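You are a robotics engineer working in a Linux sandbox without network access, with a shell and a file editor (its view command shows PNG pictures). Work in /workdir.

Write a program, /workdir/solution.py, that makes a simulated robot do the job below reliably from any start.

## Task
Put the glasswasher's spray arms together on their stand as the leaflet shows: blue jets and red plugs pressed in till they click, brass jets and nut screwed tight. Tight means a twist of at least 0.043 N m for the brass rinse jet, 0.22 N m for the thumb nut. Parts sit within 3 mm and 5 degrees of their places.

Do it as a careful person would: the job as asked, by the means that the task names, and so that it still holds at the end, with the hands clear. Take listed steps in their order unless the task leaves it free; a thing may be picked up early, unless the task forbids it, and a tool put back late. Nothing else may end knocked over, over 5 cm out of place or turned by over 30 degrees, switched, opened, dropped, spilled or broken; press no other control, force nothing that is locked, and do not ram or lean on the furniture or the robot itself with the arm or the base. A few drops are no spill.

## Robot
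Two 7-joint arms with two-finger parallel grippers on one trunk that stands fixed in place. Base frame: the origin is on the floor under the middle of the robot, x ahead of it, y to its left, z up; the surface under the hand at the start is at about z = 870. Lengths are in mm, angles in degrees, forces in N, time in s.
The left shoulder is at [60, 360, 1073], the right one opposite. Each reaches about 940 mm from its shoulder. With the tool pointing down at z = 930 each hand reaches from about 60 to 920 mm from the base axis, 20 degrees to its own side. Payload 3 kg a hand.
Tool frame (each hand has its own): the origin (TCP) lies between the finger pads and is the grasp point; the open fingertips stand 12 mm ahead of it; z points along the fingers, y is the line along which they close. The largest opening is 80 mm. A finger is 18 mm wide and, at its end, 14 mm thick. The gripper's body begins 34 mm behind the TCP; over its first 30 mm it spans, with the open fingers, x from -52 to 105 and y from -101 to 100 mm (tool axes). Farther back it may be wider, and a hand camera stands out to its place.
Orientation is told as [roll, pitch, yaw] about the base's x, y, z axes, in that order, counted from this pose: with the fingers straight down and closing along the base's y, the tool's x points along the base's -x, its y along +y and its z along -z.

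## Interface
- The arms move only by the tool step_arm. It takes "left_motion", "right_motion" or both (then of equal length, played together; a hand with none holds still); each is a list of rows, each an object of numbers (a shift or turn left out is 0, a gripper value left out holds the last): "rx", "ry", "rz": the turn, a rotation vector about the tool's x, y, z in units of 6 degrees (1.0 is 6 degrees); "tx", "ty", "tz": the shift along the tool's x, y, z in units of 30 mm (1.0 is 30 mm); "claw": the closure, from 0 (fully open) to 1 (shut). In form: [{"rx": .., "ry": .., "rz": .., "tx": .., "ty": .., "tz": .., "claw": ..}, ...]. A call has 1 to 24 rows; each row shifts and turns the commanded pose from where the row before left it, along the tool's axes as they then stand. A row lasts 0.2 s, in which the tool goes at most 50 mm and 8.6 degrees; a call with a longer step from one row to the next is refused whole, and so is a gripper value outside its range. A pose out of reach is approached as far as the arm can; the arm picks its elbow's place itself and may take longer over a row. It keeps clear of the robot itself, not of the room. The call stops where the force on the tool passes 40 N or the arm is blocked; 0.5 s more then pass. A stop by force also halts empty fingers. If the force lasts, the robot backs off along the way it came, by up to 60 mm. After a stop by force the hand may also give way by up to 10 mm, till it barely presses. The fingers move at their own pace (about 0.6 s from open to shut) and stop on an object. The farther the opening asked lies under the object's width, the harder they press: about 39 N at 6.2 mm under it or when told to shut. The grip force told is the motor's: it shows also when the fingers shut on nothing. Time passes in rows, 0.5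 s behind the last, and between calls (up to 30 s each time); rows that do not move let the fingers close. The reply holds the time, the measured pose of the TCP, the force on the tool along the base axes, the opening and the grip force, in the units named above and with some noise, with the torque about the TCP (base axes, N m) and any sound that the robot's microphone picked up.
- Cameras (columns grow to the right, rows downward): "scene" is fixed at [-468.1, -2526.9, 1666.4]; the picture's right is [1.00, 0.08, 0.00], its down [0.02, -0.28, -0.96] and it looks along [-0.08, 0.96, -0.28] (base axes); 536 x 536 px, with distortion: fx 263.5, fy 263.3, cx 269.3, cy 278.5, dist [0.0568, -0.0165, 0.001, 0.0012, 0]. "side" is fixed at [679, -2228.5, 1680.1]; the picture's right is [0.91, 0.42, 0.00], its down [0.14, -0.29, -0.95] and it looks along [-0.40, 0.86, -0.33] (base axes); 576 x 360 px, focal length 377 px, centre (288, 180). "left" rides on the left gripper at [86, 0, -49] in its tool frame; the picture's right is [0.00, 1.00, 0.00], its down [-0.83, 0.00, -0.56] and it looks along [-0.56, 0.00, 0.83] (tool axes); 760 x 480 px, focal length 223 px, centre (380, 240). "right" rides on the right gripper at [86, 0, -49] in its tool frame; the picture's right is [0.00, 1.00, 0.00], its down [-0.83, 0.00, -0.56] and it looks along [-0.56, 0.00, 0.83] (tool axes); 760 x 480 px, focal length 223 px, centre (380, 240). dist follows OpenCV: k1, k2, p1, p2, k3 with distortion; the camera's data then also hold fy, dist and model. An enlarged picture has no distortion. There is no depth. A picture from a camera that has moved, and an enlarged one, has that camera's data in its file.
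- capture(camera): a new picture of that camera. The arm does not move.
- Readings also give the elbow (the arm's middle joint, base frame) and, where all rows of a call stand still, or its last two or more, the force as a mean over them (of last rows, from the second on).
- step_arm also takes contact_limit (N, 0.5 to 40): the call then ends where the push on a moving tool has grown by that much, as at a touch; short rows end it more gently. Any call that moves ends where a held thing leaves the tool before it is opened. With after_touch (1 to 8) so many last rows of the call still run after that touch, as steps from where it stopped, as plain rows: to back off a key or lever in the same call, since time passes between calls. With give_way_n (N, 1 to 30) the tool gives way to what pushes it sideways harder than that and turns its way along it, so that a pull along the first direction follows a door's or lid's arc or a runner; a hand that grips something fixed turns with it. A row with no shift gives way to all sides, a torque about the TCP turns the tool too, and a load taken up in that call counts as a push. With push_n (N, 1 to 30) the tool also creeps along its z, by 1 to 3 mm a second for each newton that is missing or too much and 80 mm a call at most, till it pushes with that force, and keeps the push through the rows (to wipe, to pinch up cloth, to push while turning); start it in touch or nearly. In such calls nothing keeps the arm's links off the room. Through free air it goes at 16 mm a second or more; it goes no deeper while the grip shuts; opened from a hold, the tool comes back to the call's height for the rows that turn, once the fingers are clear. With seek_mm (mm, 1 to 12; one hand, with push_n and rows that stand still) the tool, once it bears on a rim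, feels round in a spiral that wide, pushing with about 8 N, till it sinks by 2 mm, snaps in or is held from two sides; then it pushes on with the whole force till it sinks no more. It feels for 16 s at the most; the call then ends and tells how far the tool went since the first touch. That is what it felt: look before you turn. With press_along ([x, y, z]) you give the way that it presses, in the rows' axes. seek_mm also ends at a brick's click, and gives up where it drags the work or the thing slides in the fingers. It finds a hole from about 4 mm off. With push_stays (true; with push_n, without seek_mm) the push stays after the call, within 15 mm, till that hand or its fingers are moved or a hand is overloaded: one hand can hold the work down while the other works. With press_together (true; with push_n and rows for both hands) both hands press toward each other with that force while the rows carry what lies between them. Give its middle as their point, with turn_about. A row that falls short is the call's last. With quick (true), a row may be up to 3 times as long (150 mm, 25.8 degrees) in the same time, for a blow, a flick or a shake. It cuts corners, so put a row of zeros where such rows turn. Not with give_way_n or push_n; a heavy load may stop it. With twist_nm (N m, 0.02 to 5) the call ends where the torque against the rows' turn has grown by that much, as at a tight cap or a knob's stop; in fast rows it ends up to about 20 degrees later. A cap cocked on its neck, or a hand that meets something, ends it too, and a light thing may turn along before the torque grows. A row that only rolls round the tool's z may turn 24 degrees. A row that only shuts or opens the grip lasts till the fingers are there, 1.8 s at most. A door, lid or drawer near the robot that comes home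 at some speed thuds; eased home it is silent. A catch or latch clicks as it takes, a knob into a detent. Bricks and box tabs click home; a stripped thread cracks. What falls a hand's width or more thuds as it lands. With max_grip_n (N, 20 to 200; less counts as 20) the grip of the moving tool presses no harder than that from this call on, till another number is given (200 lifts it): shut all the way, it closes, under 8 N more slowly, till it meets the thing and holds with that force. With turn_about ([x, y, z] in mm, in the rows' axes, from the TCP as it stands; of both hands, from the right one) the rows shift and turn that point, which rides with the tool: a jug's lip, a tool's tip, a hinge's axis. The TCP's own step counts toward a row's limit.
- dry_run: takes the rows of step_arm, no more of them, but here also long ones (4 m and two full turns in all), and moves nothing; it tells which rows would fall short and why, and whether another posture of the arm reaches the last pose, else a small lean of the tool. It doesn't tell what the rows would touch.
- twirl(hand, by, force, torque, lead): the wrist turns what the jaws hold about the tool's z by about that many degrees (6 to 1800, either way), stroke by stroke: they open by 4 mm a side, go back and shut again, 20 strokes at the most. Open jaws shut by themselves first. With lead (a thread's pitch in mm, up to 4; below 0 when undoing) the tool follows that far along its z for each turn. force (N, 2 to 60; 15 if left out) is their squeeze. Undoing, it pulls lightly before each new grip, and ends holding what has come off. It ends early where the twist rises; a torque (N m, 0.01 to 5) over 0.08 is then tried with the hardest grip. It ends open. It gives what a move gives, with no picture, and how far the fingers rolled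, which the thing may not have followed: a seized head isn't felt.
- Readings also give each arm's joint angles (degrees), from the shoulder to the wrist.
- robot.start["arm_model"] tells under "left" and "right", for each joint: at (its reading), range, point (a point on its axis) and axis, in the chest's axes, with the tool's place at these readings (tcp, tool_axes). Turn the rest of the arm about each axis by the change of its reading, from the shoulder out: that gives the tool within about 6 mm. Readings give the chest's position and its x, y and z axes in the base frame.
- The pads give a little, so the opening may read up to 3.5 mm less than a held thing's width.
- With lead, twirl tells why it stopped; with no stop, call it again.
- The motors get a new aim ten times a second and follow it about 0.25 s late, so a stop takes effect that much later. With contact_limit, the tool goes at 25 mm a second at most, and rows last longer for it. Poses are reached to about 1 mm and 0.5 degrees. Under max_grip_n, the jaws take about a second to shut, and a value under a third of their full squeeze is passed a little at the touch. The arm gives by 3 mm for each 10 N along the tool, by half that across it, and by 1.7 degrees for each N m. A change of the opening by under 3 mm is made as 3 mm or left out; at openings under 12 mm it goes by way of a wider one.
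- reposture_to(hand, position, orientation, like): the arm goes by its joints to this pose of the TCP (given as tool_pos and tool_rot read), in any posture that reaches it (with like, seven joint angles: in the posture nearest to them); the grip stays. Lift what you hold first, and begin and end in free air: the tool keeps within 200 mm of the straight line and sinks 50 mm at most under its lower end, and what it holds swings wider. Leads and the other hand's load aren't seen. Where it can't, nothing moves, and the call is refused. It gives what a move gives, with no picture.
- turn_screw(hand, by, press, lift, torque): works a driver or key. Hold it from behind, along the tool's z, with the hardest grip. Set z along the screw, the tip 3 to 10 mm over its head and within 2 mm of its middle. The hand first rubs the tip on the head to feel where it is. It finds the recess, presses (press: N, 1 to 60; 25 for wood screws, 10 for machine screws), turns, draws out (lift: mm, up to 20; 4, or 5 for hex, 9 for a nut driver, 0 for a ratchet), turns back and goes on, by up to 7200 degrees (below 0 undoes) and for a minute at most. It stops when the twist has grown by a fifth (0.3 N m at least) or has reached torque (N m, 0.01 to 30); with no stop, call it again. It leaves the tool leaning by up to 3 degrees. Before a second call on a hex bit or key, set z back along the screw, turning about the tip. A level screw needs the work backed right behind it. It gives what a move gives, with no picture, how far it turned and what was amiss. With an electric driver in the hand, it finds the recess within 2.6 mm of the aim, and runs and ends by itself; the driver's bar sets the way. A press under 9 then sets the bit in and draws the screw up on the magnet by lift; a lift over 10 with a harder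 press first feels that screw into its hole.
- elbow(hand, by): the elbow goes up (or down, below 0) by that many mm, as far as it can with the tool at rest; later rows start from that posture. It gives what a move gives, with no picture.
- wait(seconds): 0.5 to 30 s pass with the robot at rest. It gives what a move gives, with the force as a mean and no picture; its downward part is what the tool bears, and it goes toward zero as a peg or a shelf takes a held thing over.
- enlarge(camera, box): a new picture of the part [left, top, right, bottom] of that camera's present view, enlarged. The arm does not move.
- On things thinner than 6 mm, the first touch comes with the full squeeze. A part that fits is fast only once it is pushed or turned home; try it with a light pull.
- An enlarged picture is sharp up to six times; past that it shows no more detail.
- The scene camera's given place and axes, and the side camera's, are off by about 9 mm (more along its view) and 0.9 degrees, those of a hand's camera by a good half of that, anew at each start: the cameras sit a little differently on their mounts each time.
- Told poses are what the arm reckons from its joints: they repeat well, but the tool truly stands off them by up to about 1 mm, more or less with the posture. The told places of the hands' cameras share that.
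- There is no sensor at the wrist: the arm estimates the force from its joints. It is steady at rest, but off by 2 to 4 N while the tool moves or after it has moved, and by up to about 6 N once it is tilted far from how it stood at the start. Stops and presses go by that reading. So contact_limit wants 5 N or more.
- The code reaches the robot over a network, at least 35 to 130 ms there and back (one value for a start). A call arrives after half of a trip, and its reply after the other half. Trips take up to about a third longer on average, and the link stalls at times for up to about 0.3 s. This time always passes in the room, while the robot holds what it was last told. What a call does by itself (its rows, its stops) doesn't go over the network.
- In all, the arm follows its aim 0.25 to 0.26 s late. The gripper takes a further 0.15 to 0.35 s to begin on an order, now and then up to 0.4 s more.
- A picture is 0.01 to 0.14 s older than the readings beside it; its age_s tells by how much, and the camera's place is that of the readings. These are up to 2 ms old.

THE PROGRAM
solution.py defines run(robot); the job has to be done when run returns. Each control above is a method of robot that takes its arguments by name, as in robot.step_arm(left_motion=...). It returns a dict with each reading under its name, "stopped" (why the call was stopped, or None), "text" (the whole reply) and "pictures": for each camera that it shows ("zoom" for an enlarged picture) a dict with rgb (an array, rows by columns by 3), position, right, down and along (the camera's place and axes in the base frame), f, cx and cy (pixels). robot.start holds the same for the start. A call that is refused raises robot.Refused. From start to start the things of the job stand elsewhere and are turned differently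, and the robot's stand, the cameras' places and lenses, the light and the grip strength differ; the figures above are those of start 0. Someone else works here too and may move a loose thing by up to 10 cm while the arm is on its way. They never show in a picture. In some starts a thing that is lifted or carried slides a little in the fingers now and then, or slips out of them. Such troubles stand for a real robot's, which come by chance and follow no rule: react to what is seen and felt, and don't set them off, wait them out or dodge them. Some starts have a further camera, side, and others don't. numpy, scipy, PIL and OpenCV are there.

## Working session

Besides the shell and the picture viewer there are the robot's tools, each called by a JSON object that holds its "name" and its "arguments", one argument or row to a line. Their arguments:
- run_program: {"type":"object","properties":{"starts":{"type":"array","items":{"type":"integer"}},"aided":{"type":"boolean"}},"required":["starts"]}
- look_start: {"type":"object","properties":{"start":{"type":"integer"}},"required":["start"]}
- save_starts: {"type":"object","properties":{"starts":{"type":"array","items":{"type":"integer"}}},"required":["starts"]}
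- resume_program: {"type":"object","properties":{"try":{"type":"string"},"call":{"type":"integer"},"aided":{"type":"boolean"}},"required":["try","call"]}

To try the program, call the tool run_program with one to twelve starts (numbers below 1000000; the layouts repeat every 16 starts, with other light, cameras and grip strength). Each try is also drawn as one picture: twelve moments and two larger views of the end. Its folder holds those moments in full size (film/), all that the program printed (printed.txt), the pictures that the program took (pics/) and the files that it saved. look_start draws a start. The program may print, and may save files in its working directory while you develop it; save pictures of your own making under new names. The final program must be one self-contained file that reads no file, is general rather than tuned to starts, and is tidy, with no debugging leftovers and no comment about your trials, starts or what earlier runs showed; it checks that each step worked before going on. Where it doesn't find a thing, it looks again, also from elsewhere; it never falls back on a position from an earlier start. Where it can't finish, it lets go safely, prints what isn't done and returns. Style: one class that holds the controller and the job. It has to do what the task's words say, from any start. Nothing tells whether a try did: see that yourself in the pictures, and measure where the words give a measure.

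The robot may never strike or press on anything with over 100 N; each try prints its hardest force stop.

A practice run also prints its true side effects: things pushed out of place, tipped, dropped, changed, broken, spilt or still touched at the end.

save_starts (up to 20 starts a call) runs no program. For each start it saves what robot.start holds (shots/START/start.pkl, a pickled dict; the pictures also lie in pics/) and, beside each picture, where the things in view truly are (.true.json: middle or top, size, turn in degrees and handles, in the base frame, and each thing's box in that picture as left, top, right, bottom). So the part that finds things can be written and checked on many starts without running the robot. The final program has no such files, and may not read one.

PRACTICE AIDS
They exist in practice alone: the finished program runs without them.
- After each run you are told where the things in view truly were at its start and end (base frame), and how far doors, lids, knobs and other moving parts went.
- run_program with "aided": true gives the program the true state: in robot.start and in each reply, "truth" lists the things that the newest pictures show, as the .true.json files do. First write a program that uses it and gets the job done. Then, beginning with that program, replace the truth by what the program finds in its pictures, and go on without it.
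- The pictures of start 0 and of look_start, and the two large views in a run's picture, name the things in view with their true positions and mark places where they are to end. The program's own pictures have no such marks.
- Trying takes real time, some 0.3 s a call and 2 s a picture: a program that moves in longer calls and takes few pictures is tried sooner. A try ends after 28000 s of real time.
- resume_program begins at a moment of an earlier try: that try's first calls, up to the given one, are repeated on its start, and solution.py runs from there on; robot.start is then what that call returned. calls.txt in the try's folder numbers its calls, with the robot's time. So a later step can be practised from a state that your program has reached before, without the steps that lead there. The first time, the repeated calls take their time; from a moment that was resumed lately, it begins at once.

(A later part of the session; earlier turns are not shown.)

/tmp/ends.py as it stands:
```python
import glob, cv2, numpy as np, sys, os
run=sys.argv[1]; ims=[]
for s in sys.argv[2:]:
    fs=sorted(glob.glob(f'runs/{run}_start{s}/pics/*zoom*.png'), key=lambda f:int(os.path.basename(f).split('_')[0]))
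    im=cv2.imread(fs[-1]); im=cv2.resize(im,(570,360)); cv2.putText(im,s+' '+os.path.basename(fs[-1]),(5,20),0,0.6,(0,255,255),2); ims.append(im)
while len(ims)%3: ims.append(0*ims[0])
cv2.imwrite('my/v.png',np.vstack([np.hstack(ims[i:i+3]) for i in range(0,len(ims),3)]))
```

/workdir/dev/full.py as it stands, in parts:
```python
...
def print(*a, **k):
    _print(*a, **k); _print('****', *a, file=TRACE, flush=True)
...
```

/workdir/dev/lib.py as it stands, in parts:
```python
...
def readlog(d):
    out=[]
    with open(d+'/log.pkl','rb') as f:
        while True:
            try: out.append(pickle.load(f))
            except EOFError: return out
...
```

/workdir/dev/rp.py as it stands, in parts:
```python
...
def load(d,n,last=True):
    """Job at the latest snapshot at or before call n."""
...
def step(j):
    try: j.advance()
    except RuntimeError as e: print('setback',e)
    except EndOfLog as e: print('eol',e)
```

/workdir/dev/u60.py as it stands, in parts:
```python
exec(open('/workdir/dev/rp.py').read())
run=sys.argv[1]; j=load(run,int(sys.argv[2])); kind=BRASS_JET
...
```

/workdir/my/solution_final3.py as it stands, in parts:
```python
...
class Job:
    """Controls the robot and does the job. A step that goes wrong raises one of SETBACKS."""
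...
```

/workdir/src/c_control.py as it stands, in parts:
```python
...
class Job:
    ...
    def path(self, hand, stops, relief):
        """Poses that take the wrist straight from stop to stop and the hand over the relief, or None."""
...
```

{"name": "run_program", "arguments": {
  "starts": [80,81,82,83,84,85,86,87,88,90]
}}

```text
start 80: the program ran to its end; ended at 2119 s after 832 calls; force stops 0; side effects: none; picture: runs/038_start80/film.png
truly, at the start (base frame, mm): thrust ring middle [710.0, -100.0, 891.0], turned -90.0 degrees; wide wash arm middle [846.0, 256.0, 889.0], turned -82.0 degrees; spacer sleeve middle [710.0, -165.0, 889.0], turned -90.0 degrees; narrow rinse arm middle [840.0, -155.0, 887.0], turned -90.0 degrees; spindle washer middle [710.0, -225.0, 888.0], turned -90.0 degrees; push-in jet middle [643.0, 241.0, 885.0], turned 26.0 degrees; push-in jet middle [633.0, 287.0, 885.0], turned 180.0 degrees; push-in jet middle [758.0, 161.0, 885.0], turned -103.0 degrees; push-in jet middle [639.0, 185.0, 885.0], turned 179.0 degrees; push-in jet middle [608.0, 220.0, 879.0], turned -159.0 degrees; push-in jet middle [794.0, 54.0, 885.0], turned 173.0 degrees; flush plug middle [715.0, 325.0, 889.0], turned -90.0 degrees; flush plug middle [770.0, 325.0, 889.0], turned -90.0 degrees; brass rinse jet middle [863.0, 15.0, 885.0], turned -146.0 degrees; brass rinse jet middle [929.0, -192.0, 877.0], turned -35.0 degrees; brass rinse jet middle [622.0, -242.0, 885.0], turned -81.0 degrees
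truly, at the end (base frame, mm): thrust ring middle [705.0, 25.0, 922.0], turned -78.0 degrees; wide wash arm middle [705.0, 26.0, 937.0], turned -90.0 degrees; spacer sleeve middle [704.0, 25.0, 959.0], turned -68.0 degrees; narrow rinse arm middle [705.0, 24.0, 979.0], turned 0.0 degrees; spindle washer middle [705.0, 25.0, 989.0], turned -60.0 degrees; push-in jet middle [705.0, -20.0, 953.0], turned -78.0 degrees; push-in jet middle [705.0, 72.0, 953.0], turned 134.0 degrees; push-in jet middle [705.0, 132.0, 953.0], turned -18.0 degrees; push-in jet middle [705.0, 102.0, 953.0], turned 90.0 degrees; push-in jet middle [705.0, -50.0, 953.0], turned -152.0 degrees; push-in jet middle [704.0, -80.0, 953.0], turned 157.0 degrees; flush plug middle [704.0, -111.0, 951.0], turned -99.0 degrees; flush plug middle [706.0, 163.0, 951.0], turned -132.0 degrees; brass rinse jet middle [573.0, 24.0, 993.0], turned -114.0 degrees; brass rinse jet middle [643.0, 24.0, 993.0], turned -169.0 degrees; brass rinse jet middle [767.0, 24.0, 993.0], turned -30.0 degrees
Setback: the brass jet lies otherwise than it seemed.
Setback: the blue jet is not where it was.
Setback: the brass jet has slipped out.
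Setback: the brass jet has shifted between the fingers.
The spray arms are assembled.

start 81: the program ran to its end; ended at 1795 s after 722 calls; force stops 0; side effects: none; picture: runs/038_start81/film.png
truly, at the start (base frame, mm): thrust ring middle [660.0, -200.0, 891.0], turned -90.0 degrees; wide wash arm middle [790.0, 105.0, 889.0], turned -90.0 degrees; spacer sleeve middle [660.0, -265.0, 889.0], turned -90.0 degrees; narrow rinse arm middle [790.0, -255.0, 887.0], turned -90.0 degrees; spindle washer middle [660.0, -325.0, 888.0], turned -90.0 degrees; push-in jet middle [597.0, 82.0, 886.0], turned -64.0 degrees; push-in jet middle [687.0, 166.0, 885.0], turned 169.0 degrees; push-in jet middle [667.0, 23.0, 885.0], turned -166.0 degrees; push-in jet middle [603.0, 141.0, 885.0], turned -179.0 degrees; push-in jet middle [582.0, 217.0, 885.0], turned -173.0 degrees; push-in jet middle [716.0, 28.0, 885.0], turned -122.0 degrees; flush plug middle [665.0, 225.0, 889.0], turned -90.0 degrees; flush plug middle [720.0, 225.0, 889.0], turned -90.0 degrees; brass rinse jet middle [848.0, -272.0, 877.0], turned 104.0 degrees; brass rinse jet middle [739.0, -216.0, 885.0], turned 99.0 degrees; brass rinse jet middle [543.0, -223.0, 878.0], turned -175.0 degrees
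truly, at the end (base frame, mm): thrust ring middle [655.0, -75.0, 922.0], turned -79.0 degrees; wide wash arm middle [655.0, -75.0, 937.0], turned -90.0 degrees; spacer sleeve middle [655.0, -76.0, 959.0], turned -122.0 degrees; narrow rinse arm middle [655.0, -75.0, 979.0], turned -180.0 degrees; spindle washer middle [655.0, -75.0, 989.0], turned -80.0 degrees; push-in jet middle [655.0, 1.0, 953.0], turned 82.0 degrees; push-in jet middle [655.0, -181.0, 953.0], turned -153.0 degrees; push-in jet middle [655.0, -151.0, 953.0], turned -106.0 degrees; push-in jet middle [655.0, 31.0, 953.0], turned 125.0 degrees; push-in jet middle [655.0, -29.0, 953.0], turned 60.0 degrees; push-in jet middle [655.0, -121.0, 953.0], turned -66.0 degrees; flush plug middle [655.0, 62.0, 951.0], turned -106.0 degrees; flush plug middle [655.0, -212.0, 951.0], turned -96.0 degrees; brass rinse jet middle [523.0, -75.0, 993.0], turned -172.0 degrees; brass rinse jet middle [717.0, -74.0, 993.0], turned 59.0 degrees; brass rinse jet middle [787.0, -74.0, 993.0], turned 167.0 degrees
Setback: the brass jet does not show in its place.
Setback: the brass jet does not show in its place.
The spray arms are assembled.

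start 82: the program ran to its end; ended at 1928 s after 762 calls; force stops 0; side effects: none; picture: runs/038_start82/film.png
truly, at the start (base frame, mm): thrust ring middle [660.0, -150.0, 891.0], turned -90.0 degrees; wide wash arm middle [790.0, 155.0, 889.0], turned -90.0 degrees; spacer sleeve middle [644.0, -207.0, 889.0], turned -23.0 degrees; narrow rinse arm middle [790.0, -205.0, 887.0], turned -90.0 degrees; spindle washer middle [660.0, -275.0, 888.0], turned -90.0 degrees; push-in jet middle [627.0, 264.0, 885.0], turned 174.0 degrees; push-in jet middle [695.0, 200.0, 885.0], turned -161.0 degrees; push-in jet middle [697.0, 100.0, 885.0], turned 56.0 degrees; push-in jet middle [620.0, 133.0, 885.0], turned 111.0 degrees; push-in jet middle [579.0, 160.0, 885.0], turned -76.0 degrees; push-in jet middle [744.0, -17.0, 885.0], turned -121.0 degrees; flush plug middle [665.0, 275.0, 889.0], turned -90.0 degrees; flush plug middle [720.0, 275.0, 889.0], turned -90.0 degrees; brass rinse jet middle [750.0, -259.0, 885.0], turned 162.0 degrees; brass rinse jet middle [738.0, -159.0, 885.0], turned 30.0 degrees; brass rinse jet middle [720.0, -270.0, 891.0], turned -90.0 degrees
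truly, at the end (base frame, mm): thrust ring middle [655.0, -25.0, 922.0], turned -85.0 degrees; wide wash arm middle [655.0, -25.0, 937.0], turned -90.0 degrees; spacer sleeve middle [655.0, -25.0, 959.0], turned -42.0 degrees; narrow rinse arm middle [655.0, -25.0, 979.0], turned 179.0 degrees; spindle washer middle [655.0, -25.0, 989.0], turned -69.0 degrees; push-in jet middle [655.0, 21.0, 953.0], turned 83.0 degrees; push-in jet middle [655.0, -131.0, 953.0], turned 162.0 degrees; push-in jet middle [655.0, -101.0, 953.0], turned 2.0 degrees; push-in jet middle [655.0, 81.0, 953.0], turned 100.0 degrees; push-in jet middle [655.0, -71.0, 953.0], turned -96.0 degrees; push-in jet middle [655.0, 51.0, 953.0], turned 112.0 degrees; flush plug middle [655.0, 112.0, 951.0], turned -117.0 degrees; flush plug middle [656.0, -162.0, 951.0], turned -97.0 degrees; brass rinse jet middle [523.0, -23.0, 993.0], turned -172.0 degrees; brass rinse jet middle [717.0, -26.0, 993.0], turned 159.0 degrees; brass rinse jet middle [593.0, -24.0, 994.0], turned 35.0 degrees
Setback: the blue jet is not where it was.
Setback: the blue jet is not where it was.
The spray arms are assembled.

start 83: the program ran to its end; ended at 1902 s after 753 calls; force stops 0; side effects: none; picture: runs/038_start83/film.png
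truly, at the start (base frame, mm): thrust ring middle [710.0, -200.0, 891.0], turned -90.0 degrees; wide wash arm middle [832.0, 61.0, 889.0], turned 90.0 degrees; spacer sleeve middle [727.0, -253.0, 889.0], turned 178.0 degrees; narrow rinse arm middle [840.0, -255.0, 887.0], turned -90.0 degrees; spindle washer middle [710.0, -325.0, 888.0], turned -90.0 degrees; push-in jet middle [657.0, 130.0, 885.0], turned -166.0 degrees; push-in jet middle [660.0, 60.0, 886.0], turned -101.0 degrees; push-in jet middle [715.0, 90.0, 891.0], turned -90.0 degrees; push-in jet middle [618.0, 61.0, 886.0], turned 142.0 degrees; push-in jet middle [623.0, 245.0, 885.0], turned 163.0 degrees; push-in jet middle [747.0, 16.0, 885.0], turned -128.0 degrees; flush plug middle [715.0, 225.0, 889.0], turned -90.0 degrees; flush plug middle [770.0, 225.0, 889.0], turned -90.0 degrees; brass rinse jet middle [770.0, -240.0, 891.0], turned -90.0 degrees; brass rinse jet middle [881.0, -274.0, 885.0], turned 96.0 degrees; brass rinse jet middle [882.0, -322.0, 885.0], turned 87.0 degrees
truly, at the end (base frame, mm): thrust ring middle [705.0, -75.0, 922.0], turned -97.0 degrees; wide wash arm middle [705.0, -75.0, 937.0], turned 90.0 degrees; spacer sleeve middle [705.0, -75.0, 959.0], turned -130.0 degrees; narrow rinse arm middle [705.0, -75.0, 979.0], turned 180.0 degrees; spindle washer middle [705.0, -75.0, 989.0], turned -80.0 degrees; push-in jet middle [705.0, 1.0, 953.0], turned 127.0 degrees; push-in jet middle [705.0, -151.0, 953.0], turned -140.0 degrees; push-in jet middle [705.0, -121.0, 953.0], turned 4.0 degrees; push-in jet middle [704.0, 31.0, 953.0], turned 7.0 degrees; push-in jet middle [705.0, -29.0, 953.0], turned 136.0 degrees; push-in jet middle [705.0, -181.0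, 953.0], turned -153.0 degrees; flush plug middle [704.0, 62.0, 951.0], turned -102.0 degrees; flush plug middle [706.0, -212.0, 951.0], turned 142.0 degrees; brass rinse jet middle [767.0, -75.0, 993.0], turned -147.0 degrees; brass rinse jet middle [573.0, -74.0, 993.0], turned 134.0 degrees; brass rinse jet middle [643.0, -74.0, 993.0], turned -178.0 degrees
Setback: the blue jet is not where it was.
The spray arms are assembled.

start 84: the program ran to its end; ended at 1872 s after 736 calls; force stops 0; side effects: none; picture: runs/038_start84/film.png
truly, at the start (base frame, mm): thrust ring middle [710.0, -150.0, 891.0], turned -90.0 degrees; wide wash arm middle [840.0, 155.0, 889.0], turned -90.0 degrees; spacer sleeve middle [710.0, -215.0, 889.0], turned -90.0 degrees; narrow rinse arm middle [840.0, -205.0, 887.0], turned -90.0 degrees; spindle washer middle [710.0, -275.0, 888.0], turned -90.0 degrees; push-in jet middle [621.0, 166.0, 885.0], turned 105.0 degrees; push-in jet middle [650.0, 188.0, 886.0], turned 157.0 degrees; push-in jet middle [724.0, 68.0, 885.0], turned -111.0 degrees; push-in jet middle [685.0, 174.0, 885.0], turned 143.0 degrees; push-in jet middle [714.0, 332.0, 885.0], turned 137.0 degrees; push-in jet middle [791.0, 69.0, 885.0], turned 139.0 degrees; flush plug middle [715.0, 275.0, 889.0], turned -90.0 degrees; flush plug middle [770.0, 275.0, 889.0], turned -90.0 degrees; brass rinse jet middle [781.0, -160.0, 886.0], turned 24.0 degrees; brass rinse jet middle [908.0, -188.0, 877.0], turned -13.0 degrees; brass rinse jet middle [665.0, -254.0, 885.0], turned 0.0 degrees
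truly, at the end (base frame, mm): thrust ring middle [705.0, -24.0, 922.0], turned -86.0 degrees; wide wash arm middle [705.0, -25.0, 937.0], turned -90.0 degrees; spacer sleeve middle [705.0, -25.0, 959.0], turned -117.0 degrees; narrow rinse arm middle [705.0, -24.0, 979.0], turned -180.0 degrees; spindle washer middle [705.0, -25.0, 989.0], turned -80.0 degrees; push-in jet middle [706.0, -101.0, 953.0], turned -114.0 degrees; push-in jet middle [706.0, -131.0, 953.0], turned -92.0 degrees; push-in jet middle [705.0, 21.0, 953.0], turned 30.0 degrees; push-in jet middle [705.0, 51.0, 953.0], turned 84.0 degrees; push-in jet middle [705.0, 81.0, 953.0], turned 106.0 degrees; push-in jet middle [706.0, -71.0, 953.0], turned -151.0 degrees; flush plug middle [705.0, 112.0, 951.0], turned -127.0 degrees; flush plug middle [706.0, -162.0, 951.0], turned -103.0 degrees; brass rinse jet middle [767.0, -24.0, 993.0], turned 87.0 degrees; brass rinse jet middle [643.0, -25.0, 993.0], turned -83.0 degrees; brass rinse jet middle [837.0, -24.0, 993.0], turned 87.0 degrees
The spray arms are assembled.

start 85: the program ran to its end; ended at 1798 s after 707 calls; force stops 0; side effects: none; picture: runs/038_start85/film.png
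truly, at the start (base frame, mm): thrust ring middle [710.0, -100.0, 891.0], turned -90.0 degrees; wide wash arm middle [840.0, 205.0, 889.0], turned -90.0 degrees; spacer sleeve middle [710.0, -165.0, 889.0], turned -90.0 degrees; narrow rinse arm middle [846.0, -180.0, 887.0], turned -94.0 degrees; spindle washer middle [710.0, -225.0, 888.0], turned -90.0 degrees; push-in jet middle [668.0, 215.0, 885.0], turned 62.0 degrees; push-in jet middle [659.0, 164.0, 885.0], turned -99.0 degrees; push-in jet middle [794.0, 123.0, 885.0], turned 57.0 degrees; push-in jet middle [649.0, 280.0, 885.0], turned -169.0 degrees; push-in jet middle [673.0, 127.0, 885.0], turned -88.0 degrees; push-in jet middle [753.0, 114.0, 885.0], turned 81.0 degrees; flush plug middle [715.0, 325.0, 889.0], turned -90.0 degrees; flush plug middle [770.0, 325.0, 889.0], turned -90.0 degrees; brass rinse jet middle [797.0, -195.0, 885.0], turned 114.0 degrees; brass rinse jet middle [841.0, 25.0, 885.0], turned 52.0 degrees; brass rinse jet middle [641.0, -177.0, 885.0], turned 172.0 degrees
truly, at the end (base frame, mm): thrust ring middle [705.0, 25.0, 922.0], turned -73.0 degrees; wide wash arm middle [705.0, 25.0, 937.0], turned -90.0 degrees; spacer sleeve middle [706.0, 25.0, 959.0], turned -81.0 degrees; narrow rinse arm middle [705.0, 24.0, 979.0], turned 0.0 degrees; spindle washer middle [705.0, 25.0, 989.0], turned 30.0 degrees; push-in jet middle [706.0, -51.0, 953.0], turned -65.0 degrees; push-in jet middle [705.0, -21.0, 953.0], turned -72.0 degrees; push-in jet middle [705.0, 131.0, 953.0], turned 176.0 degrees; push-in jet middle [705.0, 101.0, 953.0], turned 89.0 degrees; push-in jet middle [706.0, -81.0, 953.0], turned -93.0 degrees; push-in jet middle [705.0, 71.0, 953.0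], turned 90.0 degrees; flush plug middle [706.0, -112.0, 951.0], turned -91.0 degrees; flush plug middle [705.0, 162.0, 951.0], turned -127.0 degrees; brass rinse jet middle [767.0, 24.0, 993.0], turned -59.0 degrees; brass rinse jet middle [643.0, 24.0, 993.0], turned 132.0 degrees; brass rinse jet middle [573.0, 24.0, 993.0], turned 154.0 degrees
The spray arms are assembled.

start 86: the program ran to its end; ended at 1671 s after 652 calls; force stops 0; side effects: none; picture: runs/038_start86/film.png
truly, at the start (base frame, mm): thrust ring middle [610.0, 0.0, 891.0], turned -90.0 degrees; wide wash arm middle [740.0, 305.0, 889.0], turned -90.0 degrees; spacer sleeve middle [617.0, -71.0, 889.0], turned -163.0 degrees; narrow rinse arm middle [740.0, -55.0, 887.0], turned -90.0 degrees; spindle washer middle [610.0, -125.0, 888.0], turned -90.0 degrees; push-in jet middle [556.0, 398.0, 885.0], turned -178.0 degrees; push-in jet middle [520.0, 263.0, 886.0], turned 84.0 degrees; push-in jet middle [695.0, 208.0, 885.0], turned -174.0 degrees; push-in jet middle [563.0, 228.0, 885.0], turned -169.0 degrees; push-in jet middle [551.0, 280.0, 885.0], turned 155.0 degrees; push-in jet middle [670.0, 290.0, 891.0], turned -90.0 degrees; flush plug middle [615.0, 425.0, 889.0], turned -90.0 degrees; flush plug middle [670.0, 425.0, 889.0], turned -90.0 degrees; brass rinse jet middle [650.0, -3.0, 885.0], turned -152.0 degrees; brass rinse jet middle [811.0, -72.0, 877.0], turned 59.0 degrees; brass rinse jet middle [648.0, -129.0, 885.0], turned 102.0 degrees
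truly, at the end (base frame, mm): thrust ring middle [605.0, 124.0, 922.0], turned -102.0 degrees; wide wash arm middle [605.0, 124.0, 937.0], turned -90.0 degrees; spacer sleeve middle [605.0, 125.0, 959.0], turned -149.0 degrees; narrow rinse arm middle [605.0, 125.0, 979.0], turned 0.0 degrees; spindle washer middle [605.0, 125.0, 989.0], turned -50.0 degrees; push-in jet middle [605.0, 170.0, 953.0], turned 62.0 degrees; push-in jet middle [605.0, 200.0, 953.0], turned 97.0 degrees; push-in jet middle [606.0, 48.0, 953.0], turned -138.0 degrees; push-in jet middle [606.0, 18.0, 953.0], turned -112.0 degrees; push-in jet middle [605.0, 230.0, 953.0], turned 113.0 degrees; push-in jet middle [606.0, 78.0, 953.0], turned -107.0 degrees; flush plug middle [605.0, 261.0, 951.0], turned -133.0 degrees; flush plug middle [606.0, -13.0, 951.0], turned -133.0 degrees; brass rinse jet middle [543.0, 125.0, 993.0], turned -159.0 degrees; brass rinse jet middle [667.0, 125.0, 993.0], turned -36.0 degrees; brass rinse jet middle [473.0, 125.0, 993.0], turned -131.0 degrees
The spray arms are assembled.

start 87: the program ran to its end; ended at 1755 s after 727 calls; force stops 0; side effects: none; picture: runs/038_start87/film.png
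truly, at the start (base frame, mm): thrust ring middle [660.0, -250.0, 891.0], turned -90.0 degrees; wide wash arm middle [803.0, 78.0, 889.0], turned -88.0 degrees; spacer sleeve middle [733.0, -236.0, 889.0], turned 0.0 degrees; narrow rinse arm middle [790.0, -305.0, 887.0], turned -90.0 degrees; spindle washer middle [660.0, -375.0, 888.0], turned -90.0 degrees; push-in jet middle [600.0, 128.0, 886.0], turned 166.0 degrees; push-in jet middle [600.0, -20.0, 885.0], turned -173.0 degrees; push-in jet middle [744.0, -28.0, 886.0], turned -20.0 degrees; push-in jet middle [675.0, 230.0, 885.0], turned -28.0 degrees; push-in jet middle [610.0, 176.0, 885.0], turned 172.0 degrees; push-in jet middle [659.0, 11.0, 886.0], turned -135.0 degrees; flush plug middle [665.0, 175.0, 889.0], turned -90.0 degrees; flush plug middle [720.0, 175.0, 889.0], turned -90.0 degrees; brass rinse jet middle [870.0, -303.0, 877.0], turned 179.0 degrees; brass rinse jet middle [690.0, -313.0, 887.0], turned -180.0 degrees; brass rinse jet middle [592.0, -306.0, 885.0], turned 57.0 degrees
truly, at the end (base frame, mm): thrust ring middle [655.0, -125.0, 922.0], turned -67.0 degrees; wide wash arm middle [655.0, -125.0, 937.0], turned -90.0 degrees; spacer sleeve middle [655.0, -126.0, 959.0], turned 1.0 degrees; narrow rinse arm middle [655.0, -126.0, 979.0], turned -180.0 degrees; spindle washer middle [655.0, -125.0, 989.0], turned -69.0 degrees; push-in jet middle [655.0, -49.0, 953.0], turned 148.0 degrees; push-in jet middle [654.0, -201.0, 953.0], turned -168.0 degrees; push-in jet middle [654.0, -231.0, 953.0], turned -14.0 degrees; push-in jet middle [655.0, -19.0, 953.0], turned 101.0 degrees; push-in jet middle [655.0, -79.0, 953.0], turned 102.0 degrees; push-in jet middle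 [654.0, -171.0, 953.0], turned -27.0 degrees; flush plug middle [656.0, 12.0, 951.0], turned -116.0 degrees; flush plug middle [654.0, -262.0, 951.0], turned 119.0 degrees; brass rinse jet middle [787.0, -126.0, 993.0], turned -13.0 degrees; brass rinse jet middle [717.0, -126.0, 993.0], turned -40.0 degrees; brass rinse jet middle [523.0, -126.0, 993.0], turned 154.0 degrees
Setback: the brass jet has shifted between the fingers.
The spray arms are assembled.

start 88: the program ran to its end; ended at 2173 s after 868 calls; force stops 0; side effects: none; picture: runs/038_start88/film.png
truly, at the start (base frame, mm): thrust ring middle [710.0, -250.0, 891.0], turned -90.0 degrees; wide wash arm middle [840.0, 55.0, 889.0], turned -90.0 degrees; spacer sleeve middle [861.0, -131.0, 889.0], turned 101.0 degrees; narrow rinse arm middle [840.0, -305.0, 887.0], turned -90.0 degrees; spindle washer middle [710.0, -375.0, 888.0], turned -90.0 degrees; push-in jet middle [635.0, 71.0, 885.0], turned 147.0 degrees; push-in jet middle [651.0, 29.0, 885.0], turned 147.0 degrees; push-in jet middle [795.0, -27.0, 885.0], turned 175.0 degrees; push-in jet middle [633.0, 133.0, 885.0], turned -109.0 degrees; push-in jet middle [665.0, 158.0, 885.0], turned -139.0 degrees; push-in jet middle [793.0, -93.0, 885.0], turned 149.0 degrees; flush plug middle [715.0, 175.0, 889.0], turned -90.0 degrees; flush plug middle [770.0, 175.0, 889.0], turned -90.0 degrees; brass rinse jet middle [900.0, -299.0, 877.0], turned -97.0 degrees; brass rinse jet middle [935.0, -312.0, 877.0], turned -127.0 degrees; brass rinse jet middle [628.0, -302.0, 885.0], turned -65.0 degrees
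truly, at the end (base frame, mm): thrust ring middle [705.0, -125.0, 922.0], turned -77.0 degrees; wide wash arm middle [705.0, -125.0, 937.0], turned -90.0 degrees; spacer sleeve middle [704.0, -126.0, 959.0], turned 95.0 degrees; narrow rinse arm middle [705.0, -124.0, 979.0], turned 180.0 degrees; spindle washer middle [705.0, -125.0, 989.0], turned -90.0 degrees; push-in jet middle [705.0, -231.0, 953.0], turned -138.0 degrees; push-in jet middle [705.0, -19.0, 953.0], turned -81.0 degrees; push-in jet middle [705.0, -79.0, 953.0], turned -168.0 degrees; push-in jet middle [705.0, -171.0, 953.0], turned -146.0 degrees; push-in jet middle [705.0, -201.0, 953.0], turned -100.0 degrees; push-in jet middle [705.0, -49.0, 953.0], turned 53.0 degrees; flush plug middle [705.0, -262.0, 951.0], turned -58.0 degrees; flush plug middle [705.0, 12.0, 951.0], turned -165.0 degrees; brass rinse jet middle [767.0, -125.0, 993.0], turned 36.0 degrees; brass rinse jet middle [643.0, -124.0, 993.0], turned 109.0 degrees; brass rinse jet middle [837.0, -125.0, 993.0], turned 144.0 degrees
Setback: the blue jet is not where it was.
Setback: no blue jet was to be reached.
Setback: the brass jet is not home.
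Setback: the brass jet does not show in its place.
Setback: the narrow arm spun away under the brass jet.
The spray arms are assembled.

start 90: the program ran to its end; ended at 1726 s after 696 calls; force stops 0; side effects: none; picture: runs/038_start90/film.png
truly, at the start (base frame, mm): thrust ring middle [710.0, -200.0, 891.0], turned -90.0 degrees; wide wash arm middle [842.0, 148.0, 889.0], turned 84.0 degrees; spacer sleeve middle [710.0, -265.0, 889.0], turned -90.0 degrees; narrow rinse arm middle [840.0, -255.0, 887.0], turned -90.0 degrees; spindle washer middle [710.0, -325.0, 888.0], turned -90.0 degrees; push-in jet middle [641.0, 115.0, 885.0], turned 120.0 degrees; push-in jet middle [664.0, 149.0, 886.0], turned -100.0 degrees; push-in jet middle [692.0, 19.0, 885.0], turned 107.0 degrees; push-in jet middle [627.0, 188.0, 886.0], turned -165.0 degrees; push-in jet middle [649.0, 63.0, 886.0], turned -88.0 degrees; push-in jet middle [808.0, 49.0, 885.0], turned 131.0 degrees; flush plug middle [715.0, 225.0, 889.0], turned -90.0 degrees; flush plug middle [770.0, 225.0, 889.0], turned -90.0 degrees; brass rinse jet middle [793.0, -190.0, 885.0], turned 135.0 degrees; brass rinse jet middle [876.0, -291.0, 886.0], turned 179.0 degrees; brass rinse jet middle [570.0, -276.0, 878.0], turned -129.0 degrees
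truly, at the end (base frame, mm): thrust ring middle [705.0, -75.0, 922.0], turned -75.0 degrees; wide wash arm middle [705.0, -75.0, 937.0], turned 90.0 degrees; spacer sleeve middle [705.0, -75.0, 959.0], turned -113.0 degrees; narrow rinse arm middle [705.0, -75.0, 979.0], turned 179.0 degrees; spindle washer middle [705.0, -76.0, 989.0], turned -80.0 degrees; push-in jet middle [705.0, -29.0, 953.0], turned 130.0 degrees; push-in jet middle [705.0, 31.0, 953.0], turned -168.0 degrees; push-in jet middle [705.0, -121.0, 953.0], turned -40.0 degrees; push-in jet middle [705.0, 1.0, 953.0], turned 52.0 degrees; push-in jet middle [705.0, -151.0, 953.0], turned -156.0 degrees; push-in jet middle [705.0, -181.0, 953.0], turned 2.0 degrees; flush plug middle [705.0, -212.0, 951.0], turned 122.0 degrees; flush plug middle [706.0, 62.0, 951.0], turned -121.0 degrees; brass rinse jet middle [643.0, -74.0, 993.0], turned 94.0 degrees; brass rinse jet middle [837.0, -76.0, 993.0], turned 104.0 degrees; brass rinse jet middle [573.0, -73.0, 993.0], turned 56.0 degrees
Setback: the brass jet is not home.
The spray arms are assembled.
```

```bash
cd /workdir; python /tmp/ends.py 038 80 81 82 83 84 85 86 87 88 90
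```

```text
(no output)
```

View /workdir/my/v.png

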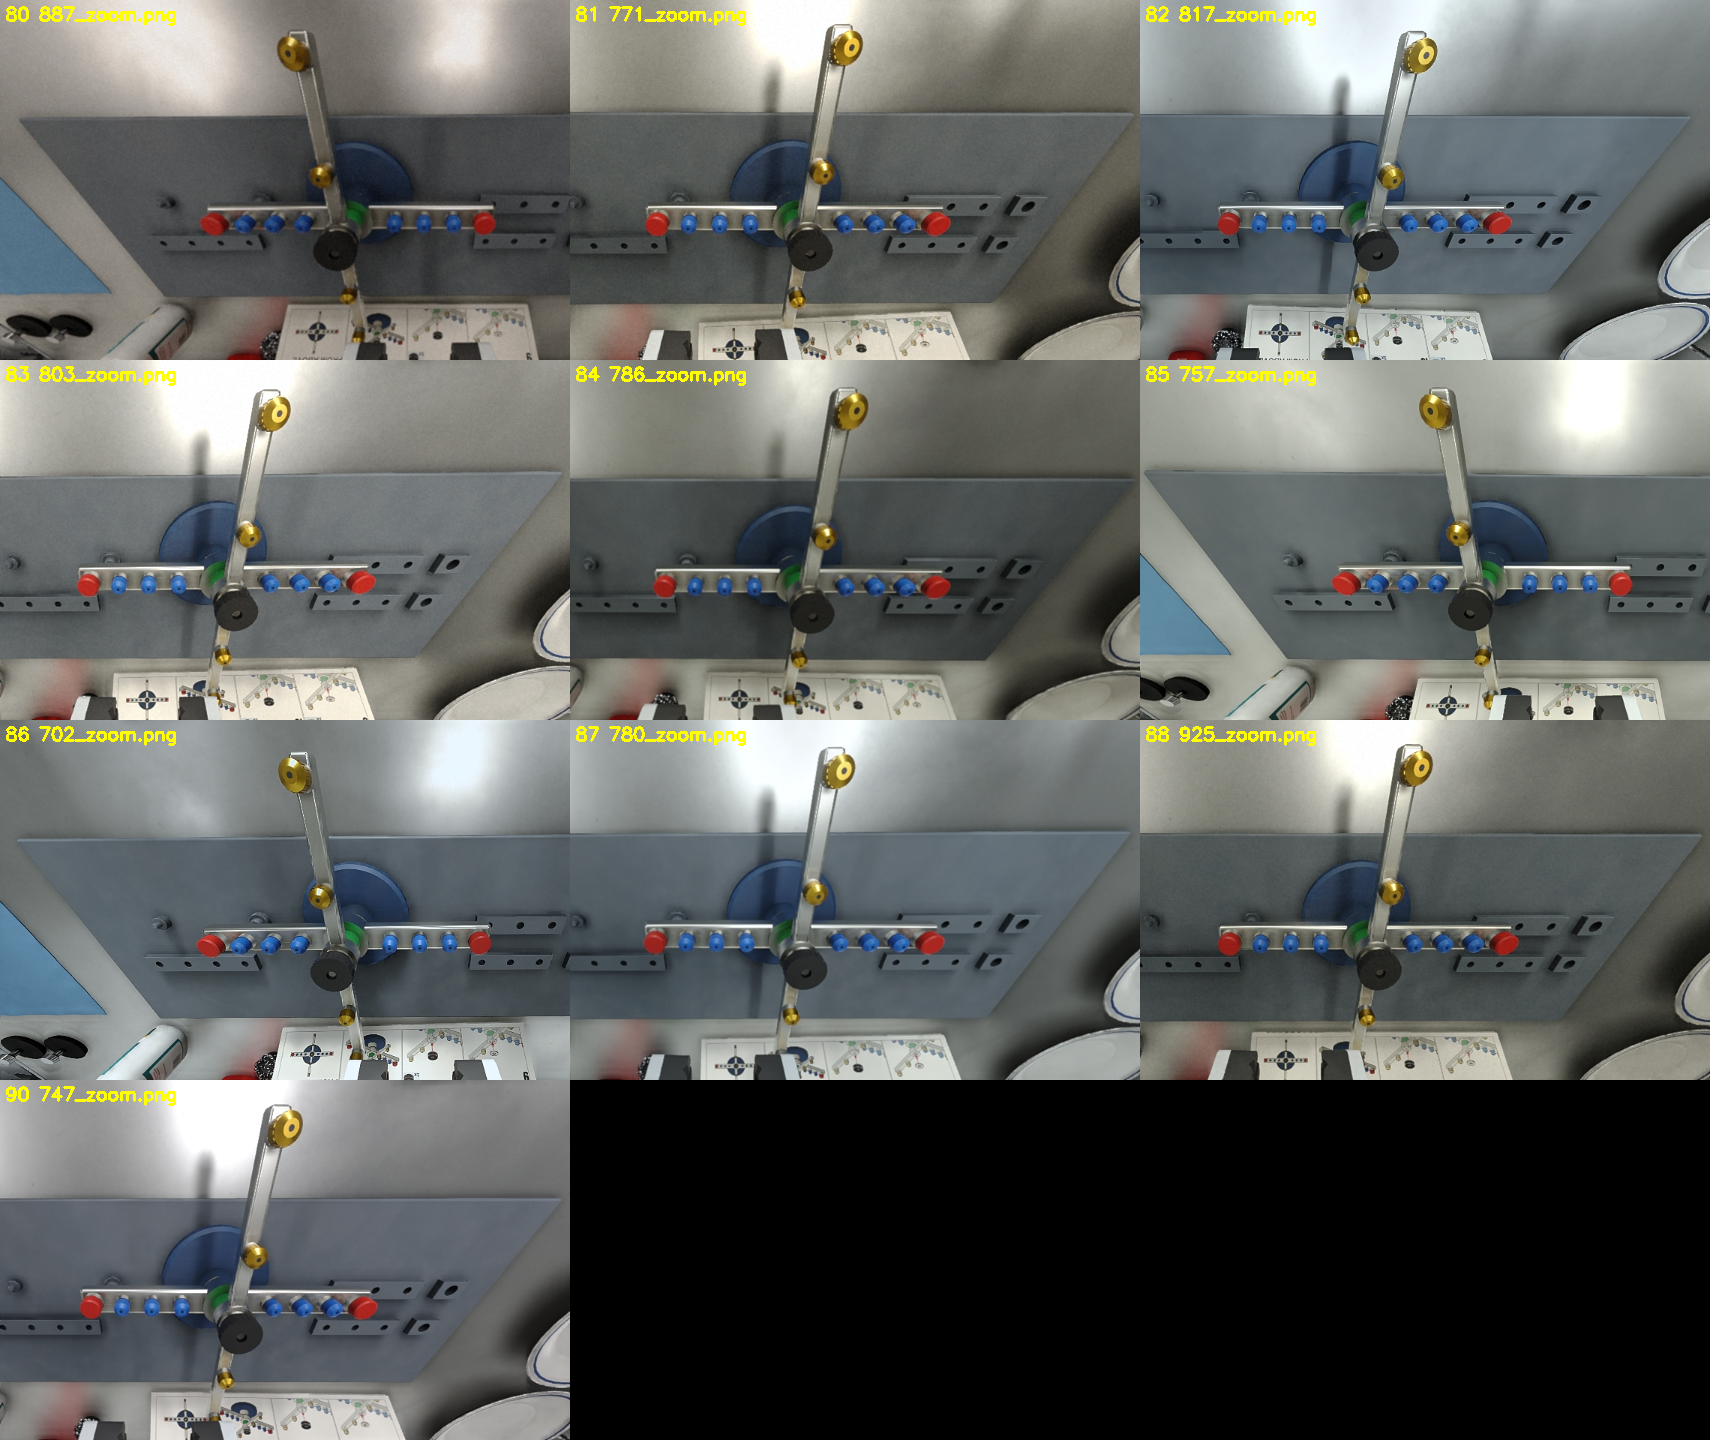

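```bash
cd /workdir; for s in 80 81 82 83 84 85 86 87 88 90; do echo -n "$s: "; awk '{if($4=="twirl"){printf "%s(%.0f) ", $1, $2-p} p=$2}' runs/038_start$s/calls.txt; echo; done; cmp solution.py runs/038_start80/solution.py && echo same
```

```text
80: 507(62) 508(22) 509(12) 541(70) 542(12) 646(62) 647(22) 648(12) 730(69) 731(24) 732(12) 780(67) 781(65) 782(26) 783(13) 
81: 447(64) 448(21) 449(12) 510(70) 511(12) 560(65) 561(21) 562(12) 611(71) 612(12) 658(67) 659(68) 660(37) 661(13) 
82: 519(60) 520(20) 521(14) 568(70) 569(12) 617(62) 618(22) 619(12) 664(62) 665(22) 666(12) 710(65) 711(64) 712(37) 713(13) 
83: 500(62) 501(23) 502(12) 532(62) 533(22) 534(12) 581(70) 582(12) 632(59) 633(35) 634(12) 701(66) 702(65) 703(37) 704(13) 
84: 513(62) 514(22) 515(12) 549(62) 550(20) 551(12) 584(62) 585(22) 586(12) 637(70) 638(12) 684(67) 685(66) 686(37) 687(13) 
85: 491(70) 492(12) 525(61) 526(22) 527(12) 563(70) 564(12) 619(62) 620(22) 621(12) 667(68) 668(64) 669(36) 670(13) 
86: 454(62) 455(22) 456(12) 489(62) 490(22) 491(12) 525(63) 526(20) 527(12) 580(62) 581(22) 582(12) 626(67) 627(65) 628(38) 629(13) 
87: 455(62) 456(22) 457(12) 504(71) 505(12) 538(62) 539(22) 540(12) 628(70) 629(13) 675(68) 676(66) 677(37) 678(13) 
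88: 596(62) 597(22) 598(12) 612(12) 613(12) 664(62) 665(23) 666(12) 711(62) 712(22) 713(12) 768(62) 769(22) 770(12) 816(66) 817(65) 818(37) 819(13) 
90: 456(62) 457(23) 458(12) 488(62) 489(22) 490(12) 537(70) 538(12) 595(62) 596(22) 597(12) 611(12) 612(12) 656(66) 657(64) 658(37) 659(13) 
same
```

```bash
cd /workdir; export OMP_NUM_THREADS=1; sed -n '510,526p' runs/038_start82/calls.txt | tr '\n' ';'; echo; grep -l "994.0\]" runs/*/printed.txt | head; python - <<'E'
import glob,cv2,json,os,numpy as np
out=[]
for s,tw in (('82',(519,568,617,664)),('86',(454,489,525,580))):
    fs=sorted(glob.glob(f'runs/038_start{s}/pics/*zoom.json'),key=lambda f:int(os.path.basename(f).split('_')[0]))
    ns=[int(os.path.basename(f).split('_')[0]) for f in fs]
    print(s,[(n,np.round(json.load(open(f))['position']).tolist()) for n,f in zip(ns,fs) if tw[0]<n<tw[0]+100])
    if s=='82':
        sel=[f for n,f in zip(ns,fs) if 560<=n<=735 and json.load(open(f))['position'][2]<1130]
        for f in sel[:24]:
            im=cv2.resize(cv2.imread(f[:-5]+'.png'),(440,278)); cv2.putText(im,os.path.basename(f)[:4],(5,20),0,0.6,(0,255,255),2); out.append(im)
while len(out)%4: out.append(0*out[0])
cv2.imwrite('my/v.png',np.vstack([np.hstack(out[i:i+4]) for i in range(0,len(out),4)]))
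E
```

```text
510 1020.8 s enlarge;511 1022.0 s step_arm;512 1023.4 s step_arm;513 1024.2 s step_arm;514 1024.2 s dry_run;515 1025.8 s step_arm;516 1025.8 s enlarge;517 1027.3 s step_arm;518 1029.7 s step_arm;519 1089.3 s twirl;520 1109.6 s twirl;521 1124.1 s twirl;522 1125.0 s step_arm;523 1125.1 s dry_run;524 1128.3 s step_arm;525 1128.3 s enlarge;526 1135.8 s step_arm;
runs/014_start0/printed.txt
82 [(523, [606.0, -110.0, 1027.0]), (527, [746.0, -279.0, 988.0]), (534, [613.0, -99.0, 1087.0]), (535, [613.0, -99.0, 1087.0]), (540, [612.0, -99.0, 1078.0]), (544, [643.0, -306.0, 994.0]), (551, [590.0, -141.0, 1071.0]), (552, [591.0, -141.0, 1071.0]), (553, [294.0, 429.0, 1215.0]), (556, [294.0, 429.0, 1215.0]), (563, [589.0, -142.0, 1090.0]), (573, [590.0, -143.0, 1079.0]), (577, [499.0, -304.0, 990.0]), (583, [500.0, -303.0, 968.0]), (595, [494.0, -21.0, 1027.0]), (602, [606.0, 199.0, 1048.0]), (604, [606.0, 198.0, 1005.0]), (605, [294.0, -428.0, 1218.0]), (608, [294.0, -428.0, 1218.0]), (614, [593.0, 161.0, 1089.0])]
86 [(459, [564.0, 51.0, 1086.0]), (460, [564.0, 51.0, 1086.0]), (466, [564.0, 51.0, 1080.0]), (473, [446.0, 58.0, 1028.0]), (480, [553.0, 277.0, 1050.0]), (482, [553.0, 275.0, 1004.0]), (483, [295.0, -430.0, 1216.0]), (486, [295.0, -430.0, 1216.0]), (493, [531.0, 229.0, 1090.0]), (503, [532.0, 229.0, 1080.0]), (510, [655.0, -253.0, 1029.0]), (518, [572.0, -103.0, 1049.0]), (520, [571.0, -104.0, 1003.0]), (521, [295.0, 430.0, 1216.0]), (524, [295.0, 430.0, 1216.0]), (530, [551.0, -73.0, 1089.0]), (540, [551.0, -72.0, 1081.0]), (547, [658.0, -127.0, 1037.0])]
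```

View /workdir/my/v.png

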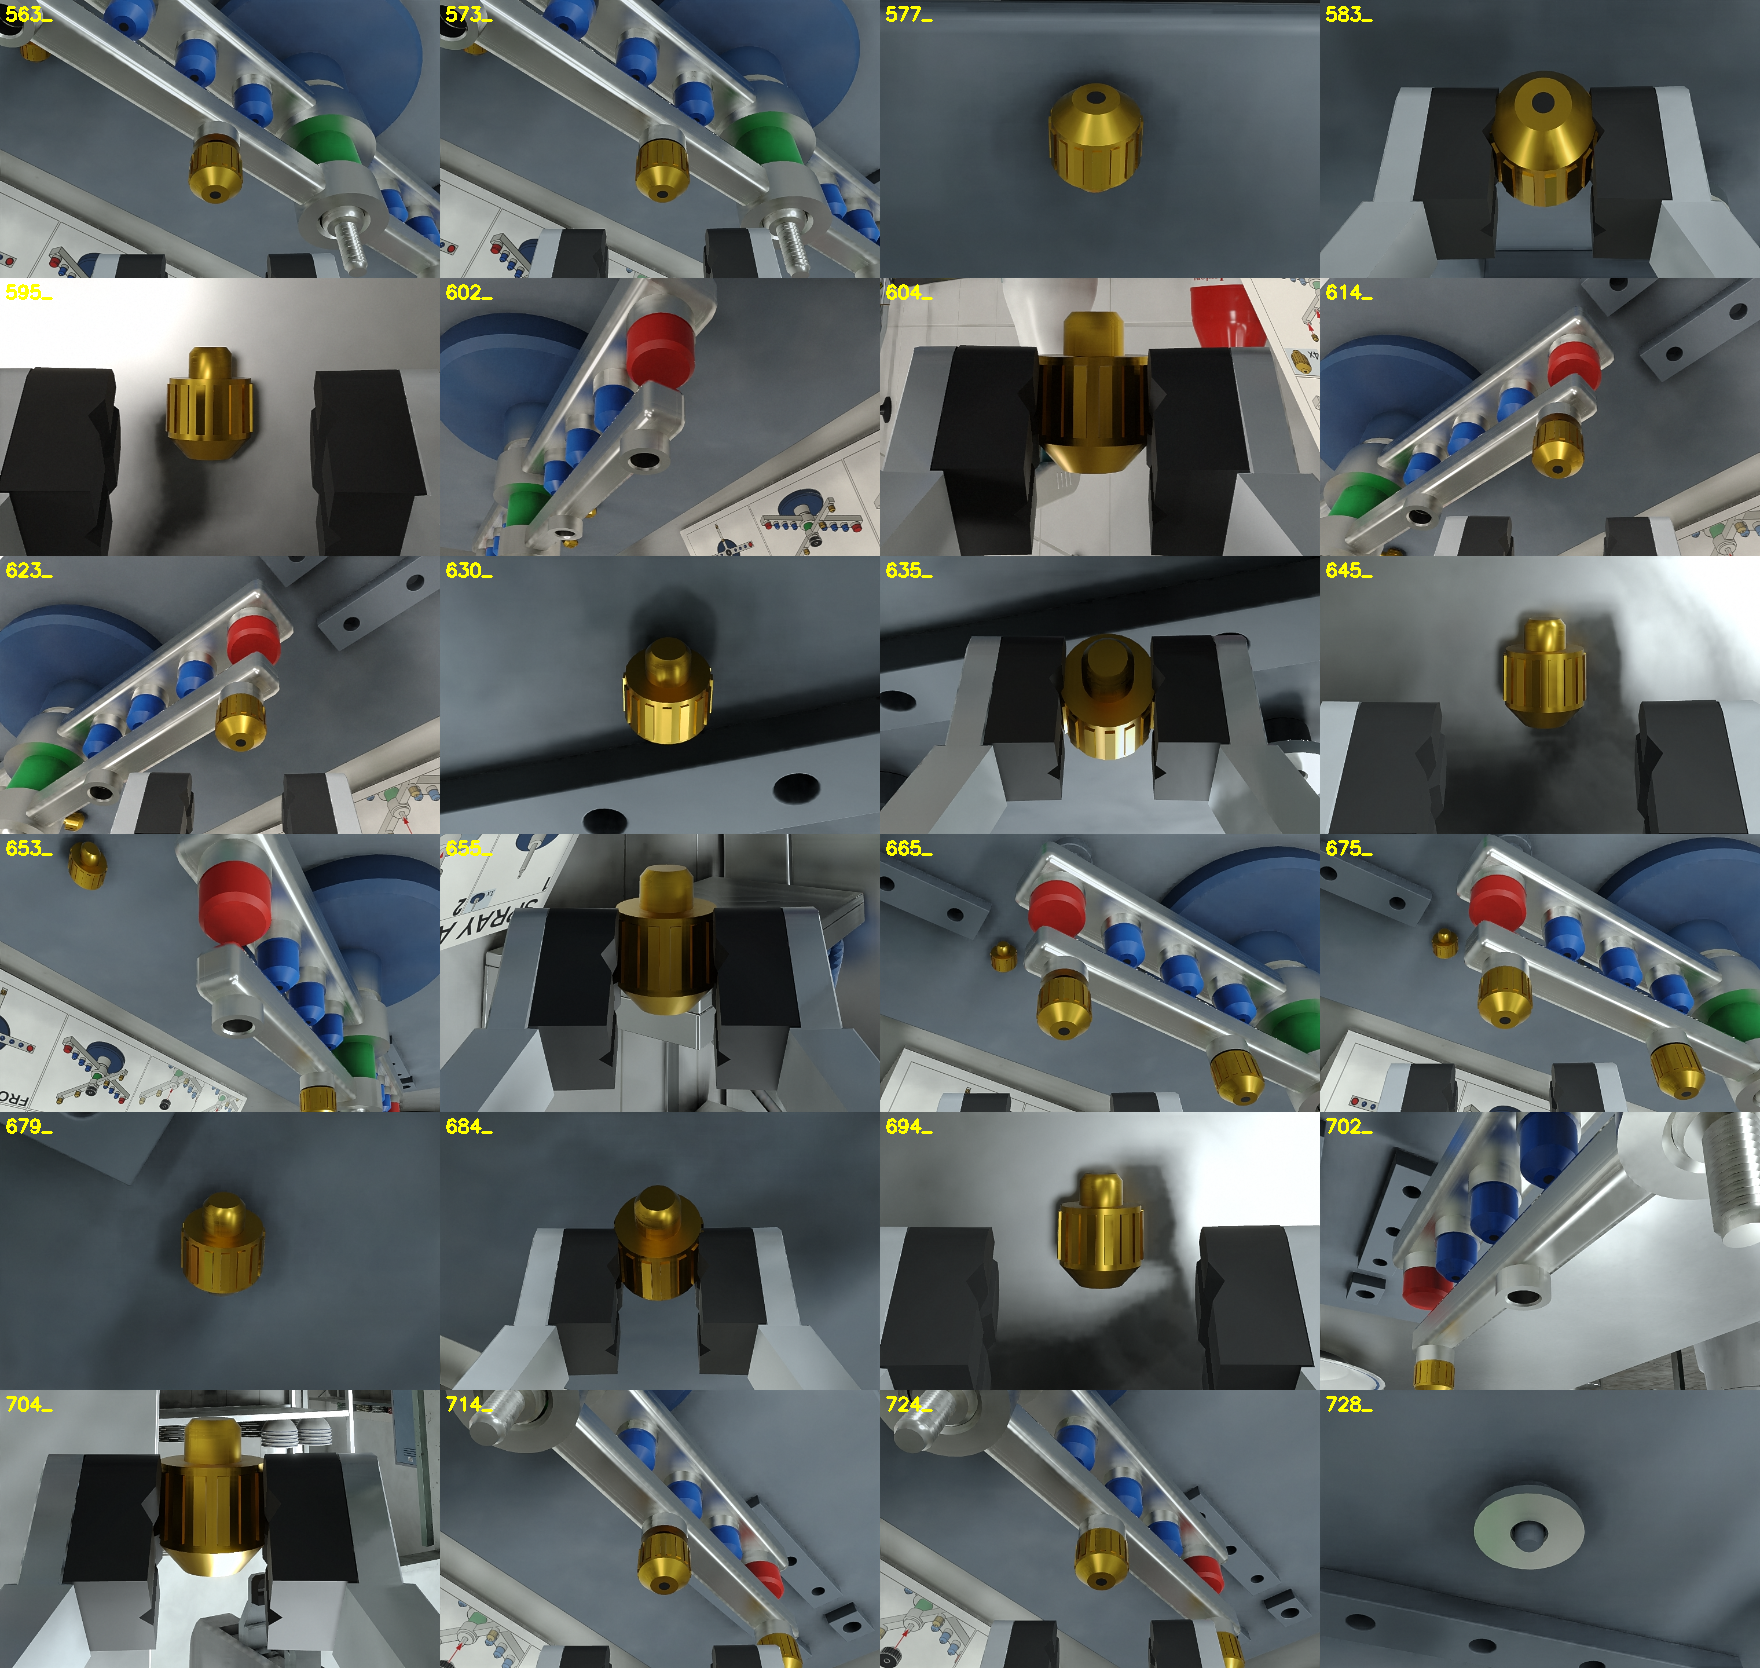

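```bash
cd /workdir; export OMP_NUM_THREADS=1; cmp solution.py my/solution_final3.py && cat > solution.py <<'E'
def run(robot):
    print(robot.start['right_tool_pos'], robot.start['right_tool_rot'], robot.start['right_gripper_width'])
    robot.step_arm(right_motion=[{'tz': 13 / 30}, {'tz': 3 / 30}])
    print(robot.step_arm(right_motion=[{'tz': 1.5 / 30}] * 8, contact_limit=8)['text'])
    for _ in range(2):
        print(robot.twirl(hand='right', by=1800, force=15, torque=0.07, lead=1.25)['text'])
    robot.step_arm(right_motion=[{'tz': -14 / 30}] * 2)
    robot.enlarge(camera='right', box=[253, 130, 507, 290])
E
cat > /tmp/g.py <<'E'
exec(open('/workdir/dev/rp.py').read())
m0=Job.measure_gap
def mg(s):
    g=m0(s)
    if s.pending.fast and s.pending.kind.twist: print(s.pending.kind.name[:5],round(float(g),2),end='; ',flush=True)
    return g
Job.measure_gap=mg
for r in sorted(glob.glob('/workdir/runs/035_*')):
    log=readlog(r); tw=[n for n in range(1,len(log)) if log[n][0]=='twirl' and log[n-1][0]!='twirl']; del log
    print(r[-8:],end=' ')
    for n in tw:
        try:
            j=load(r,n); j.hemmed_in=False; j.searches=0; step(j)
        except Exception as e: print('err',repr(e)[:60],end='; ')
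    print(flush=True)
E
nohup timeout 900 python /tmp/g.py > /tmp/g.out 2>&1 &
```

```text
(no output)
```

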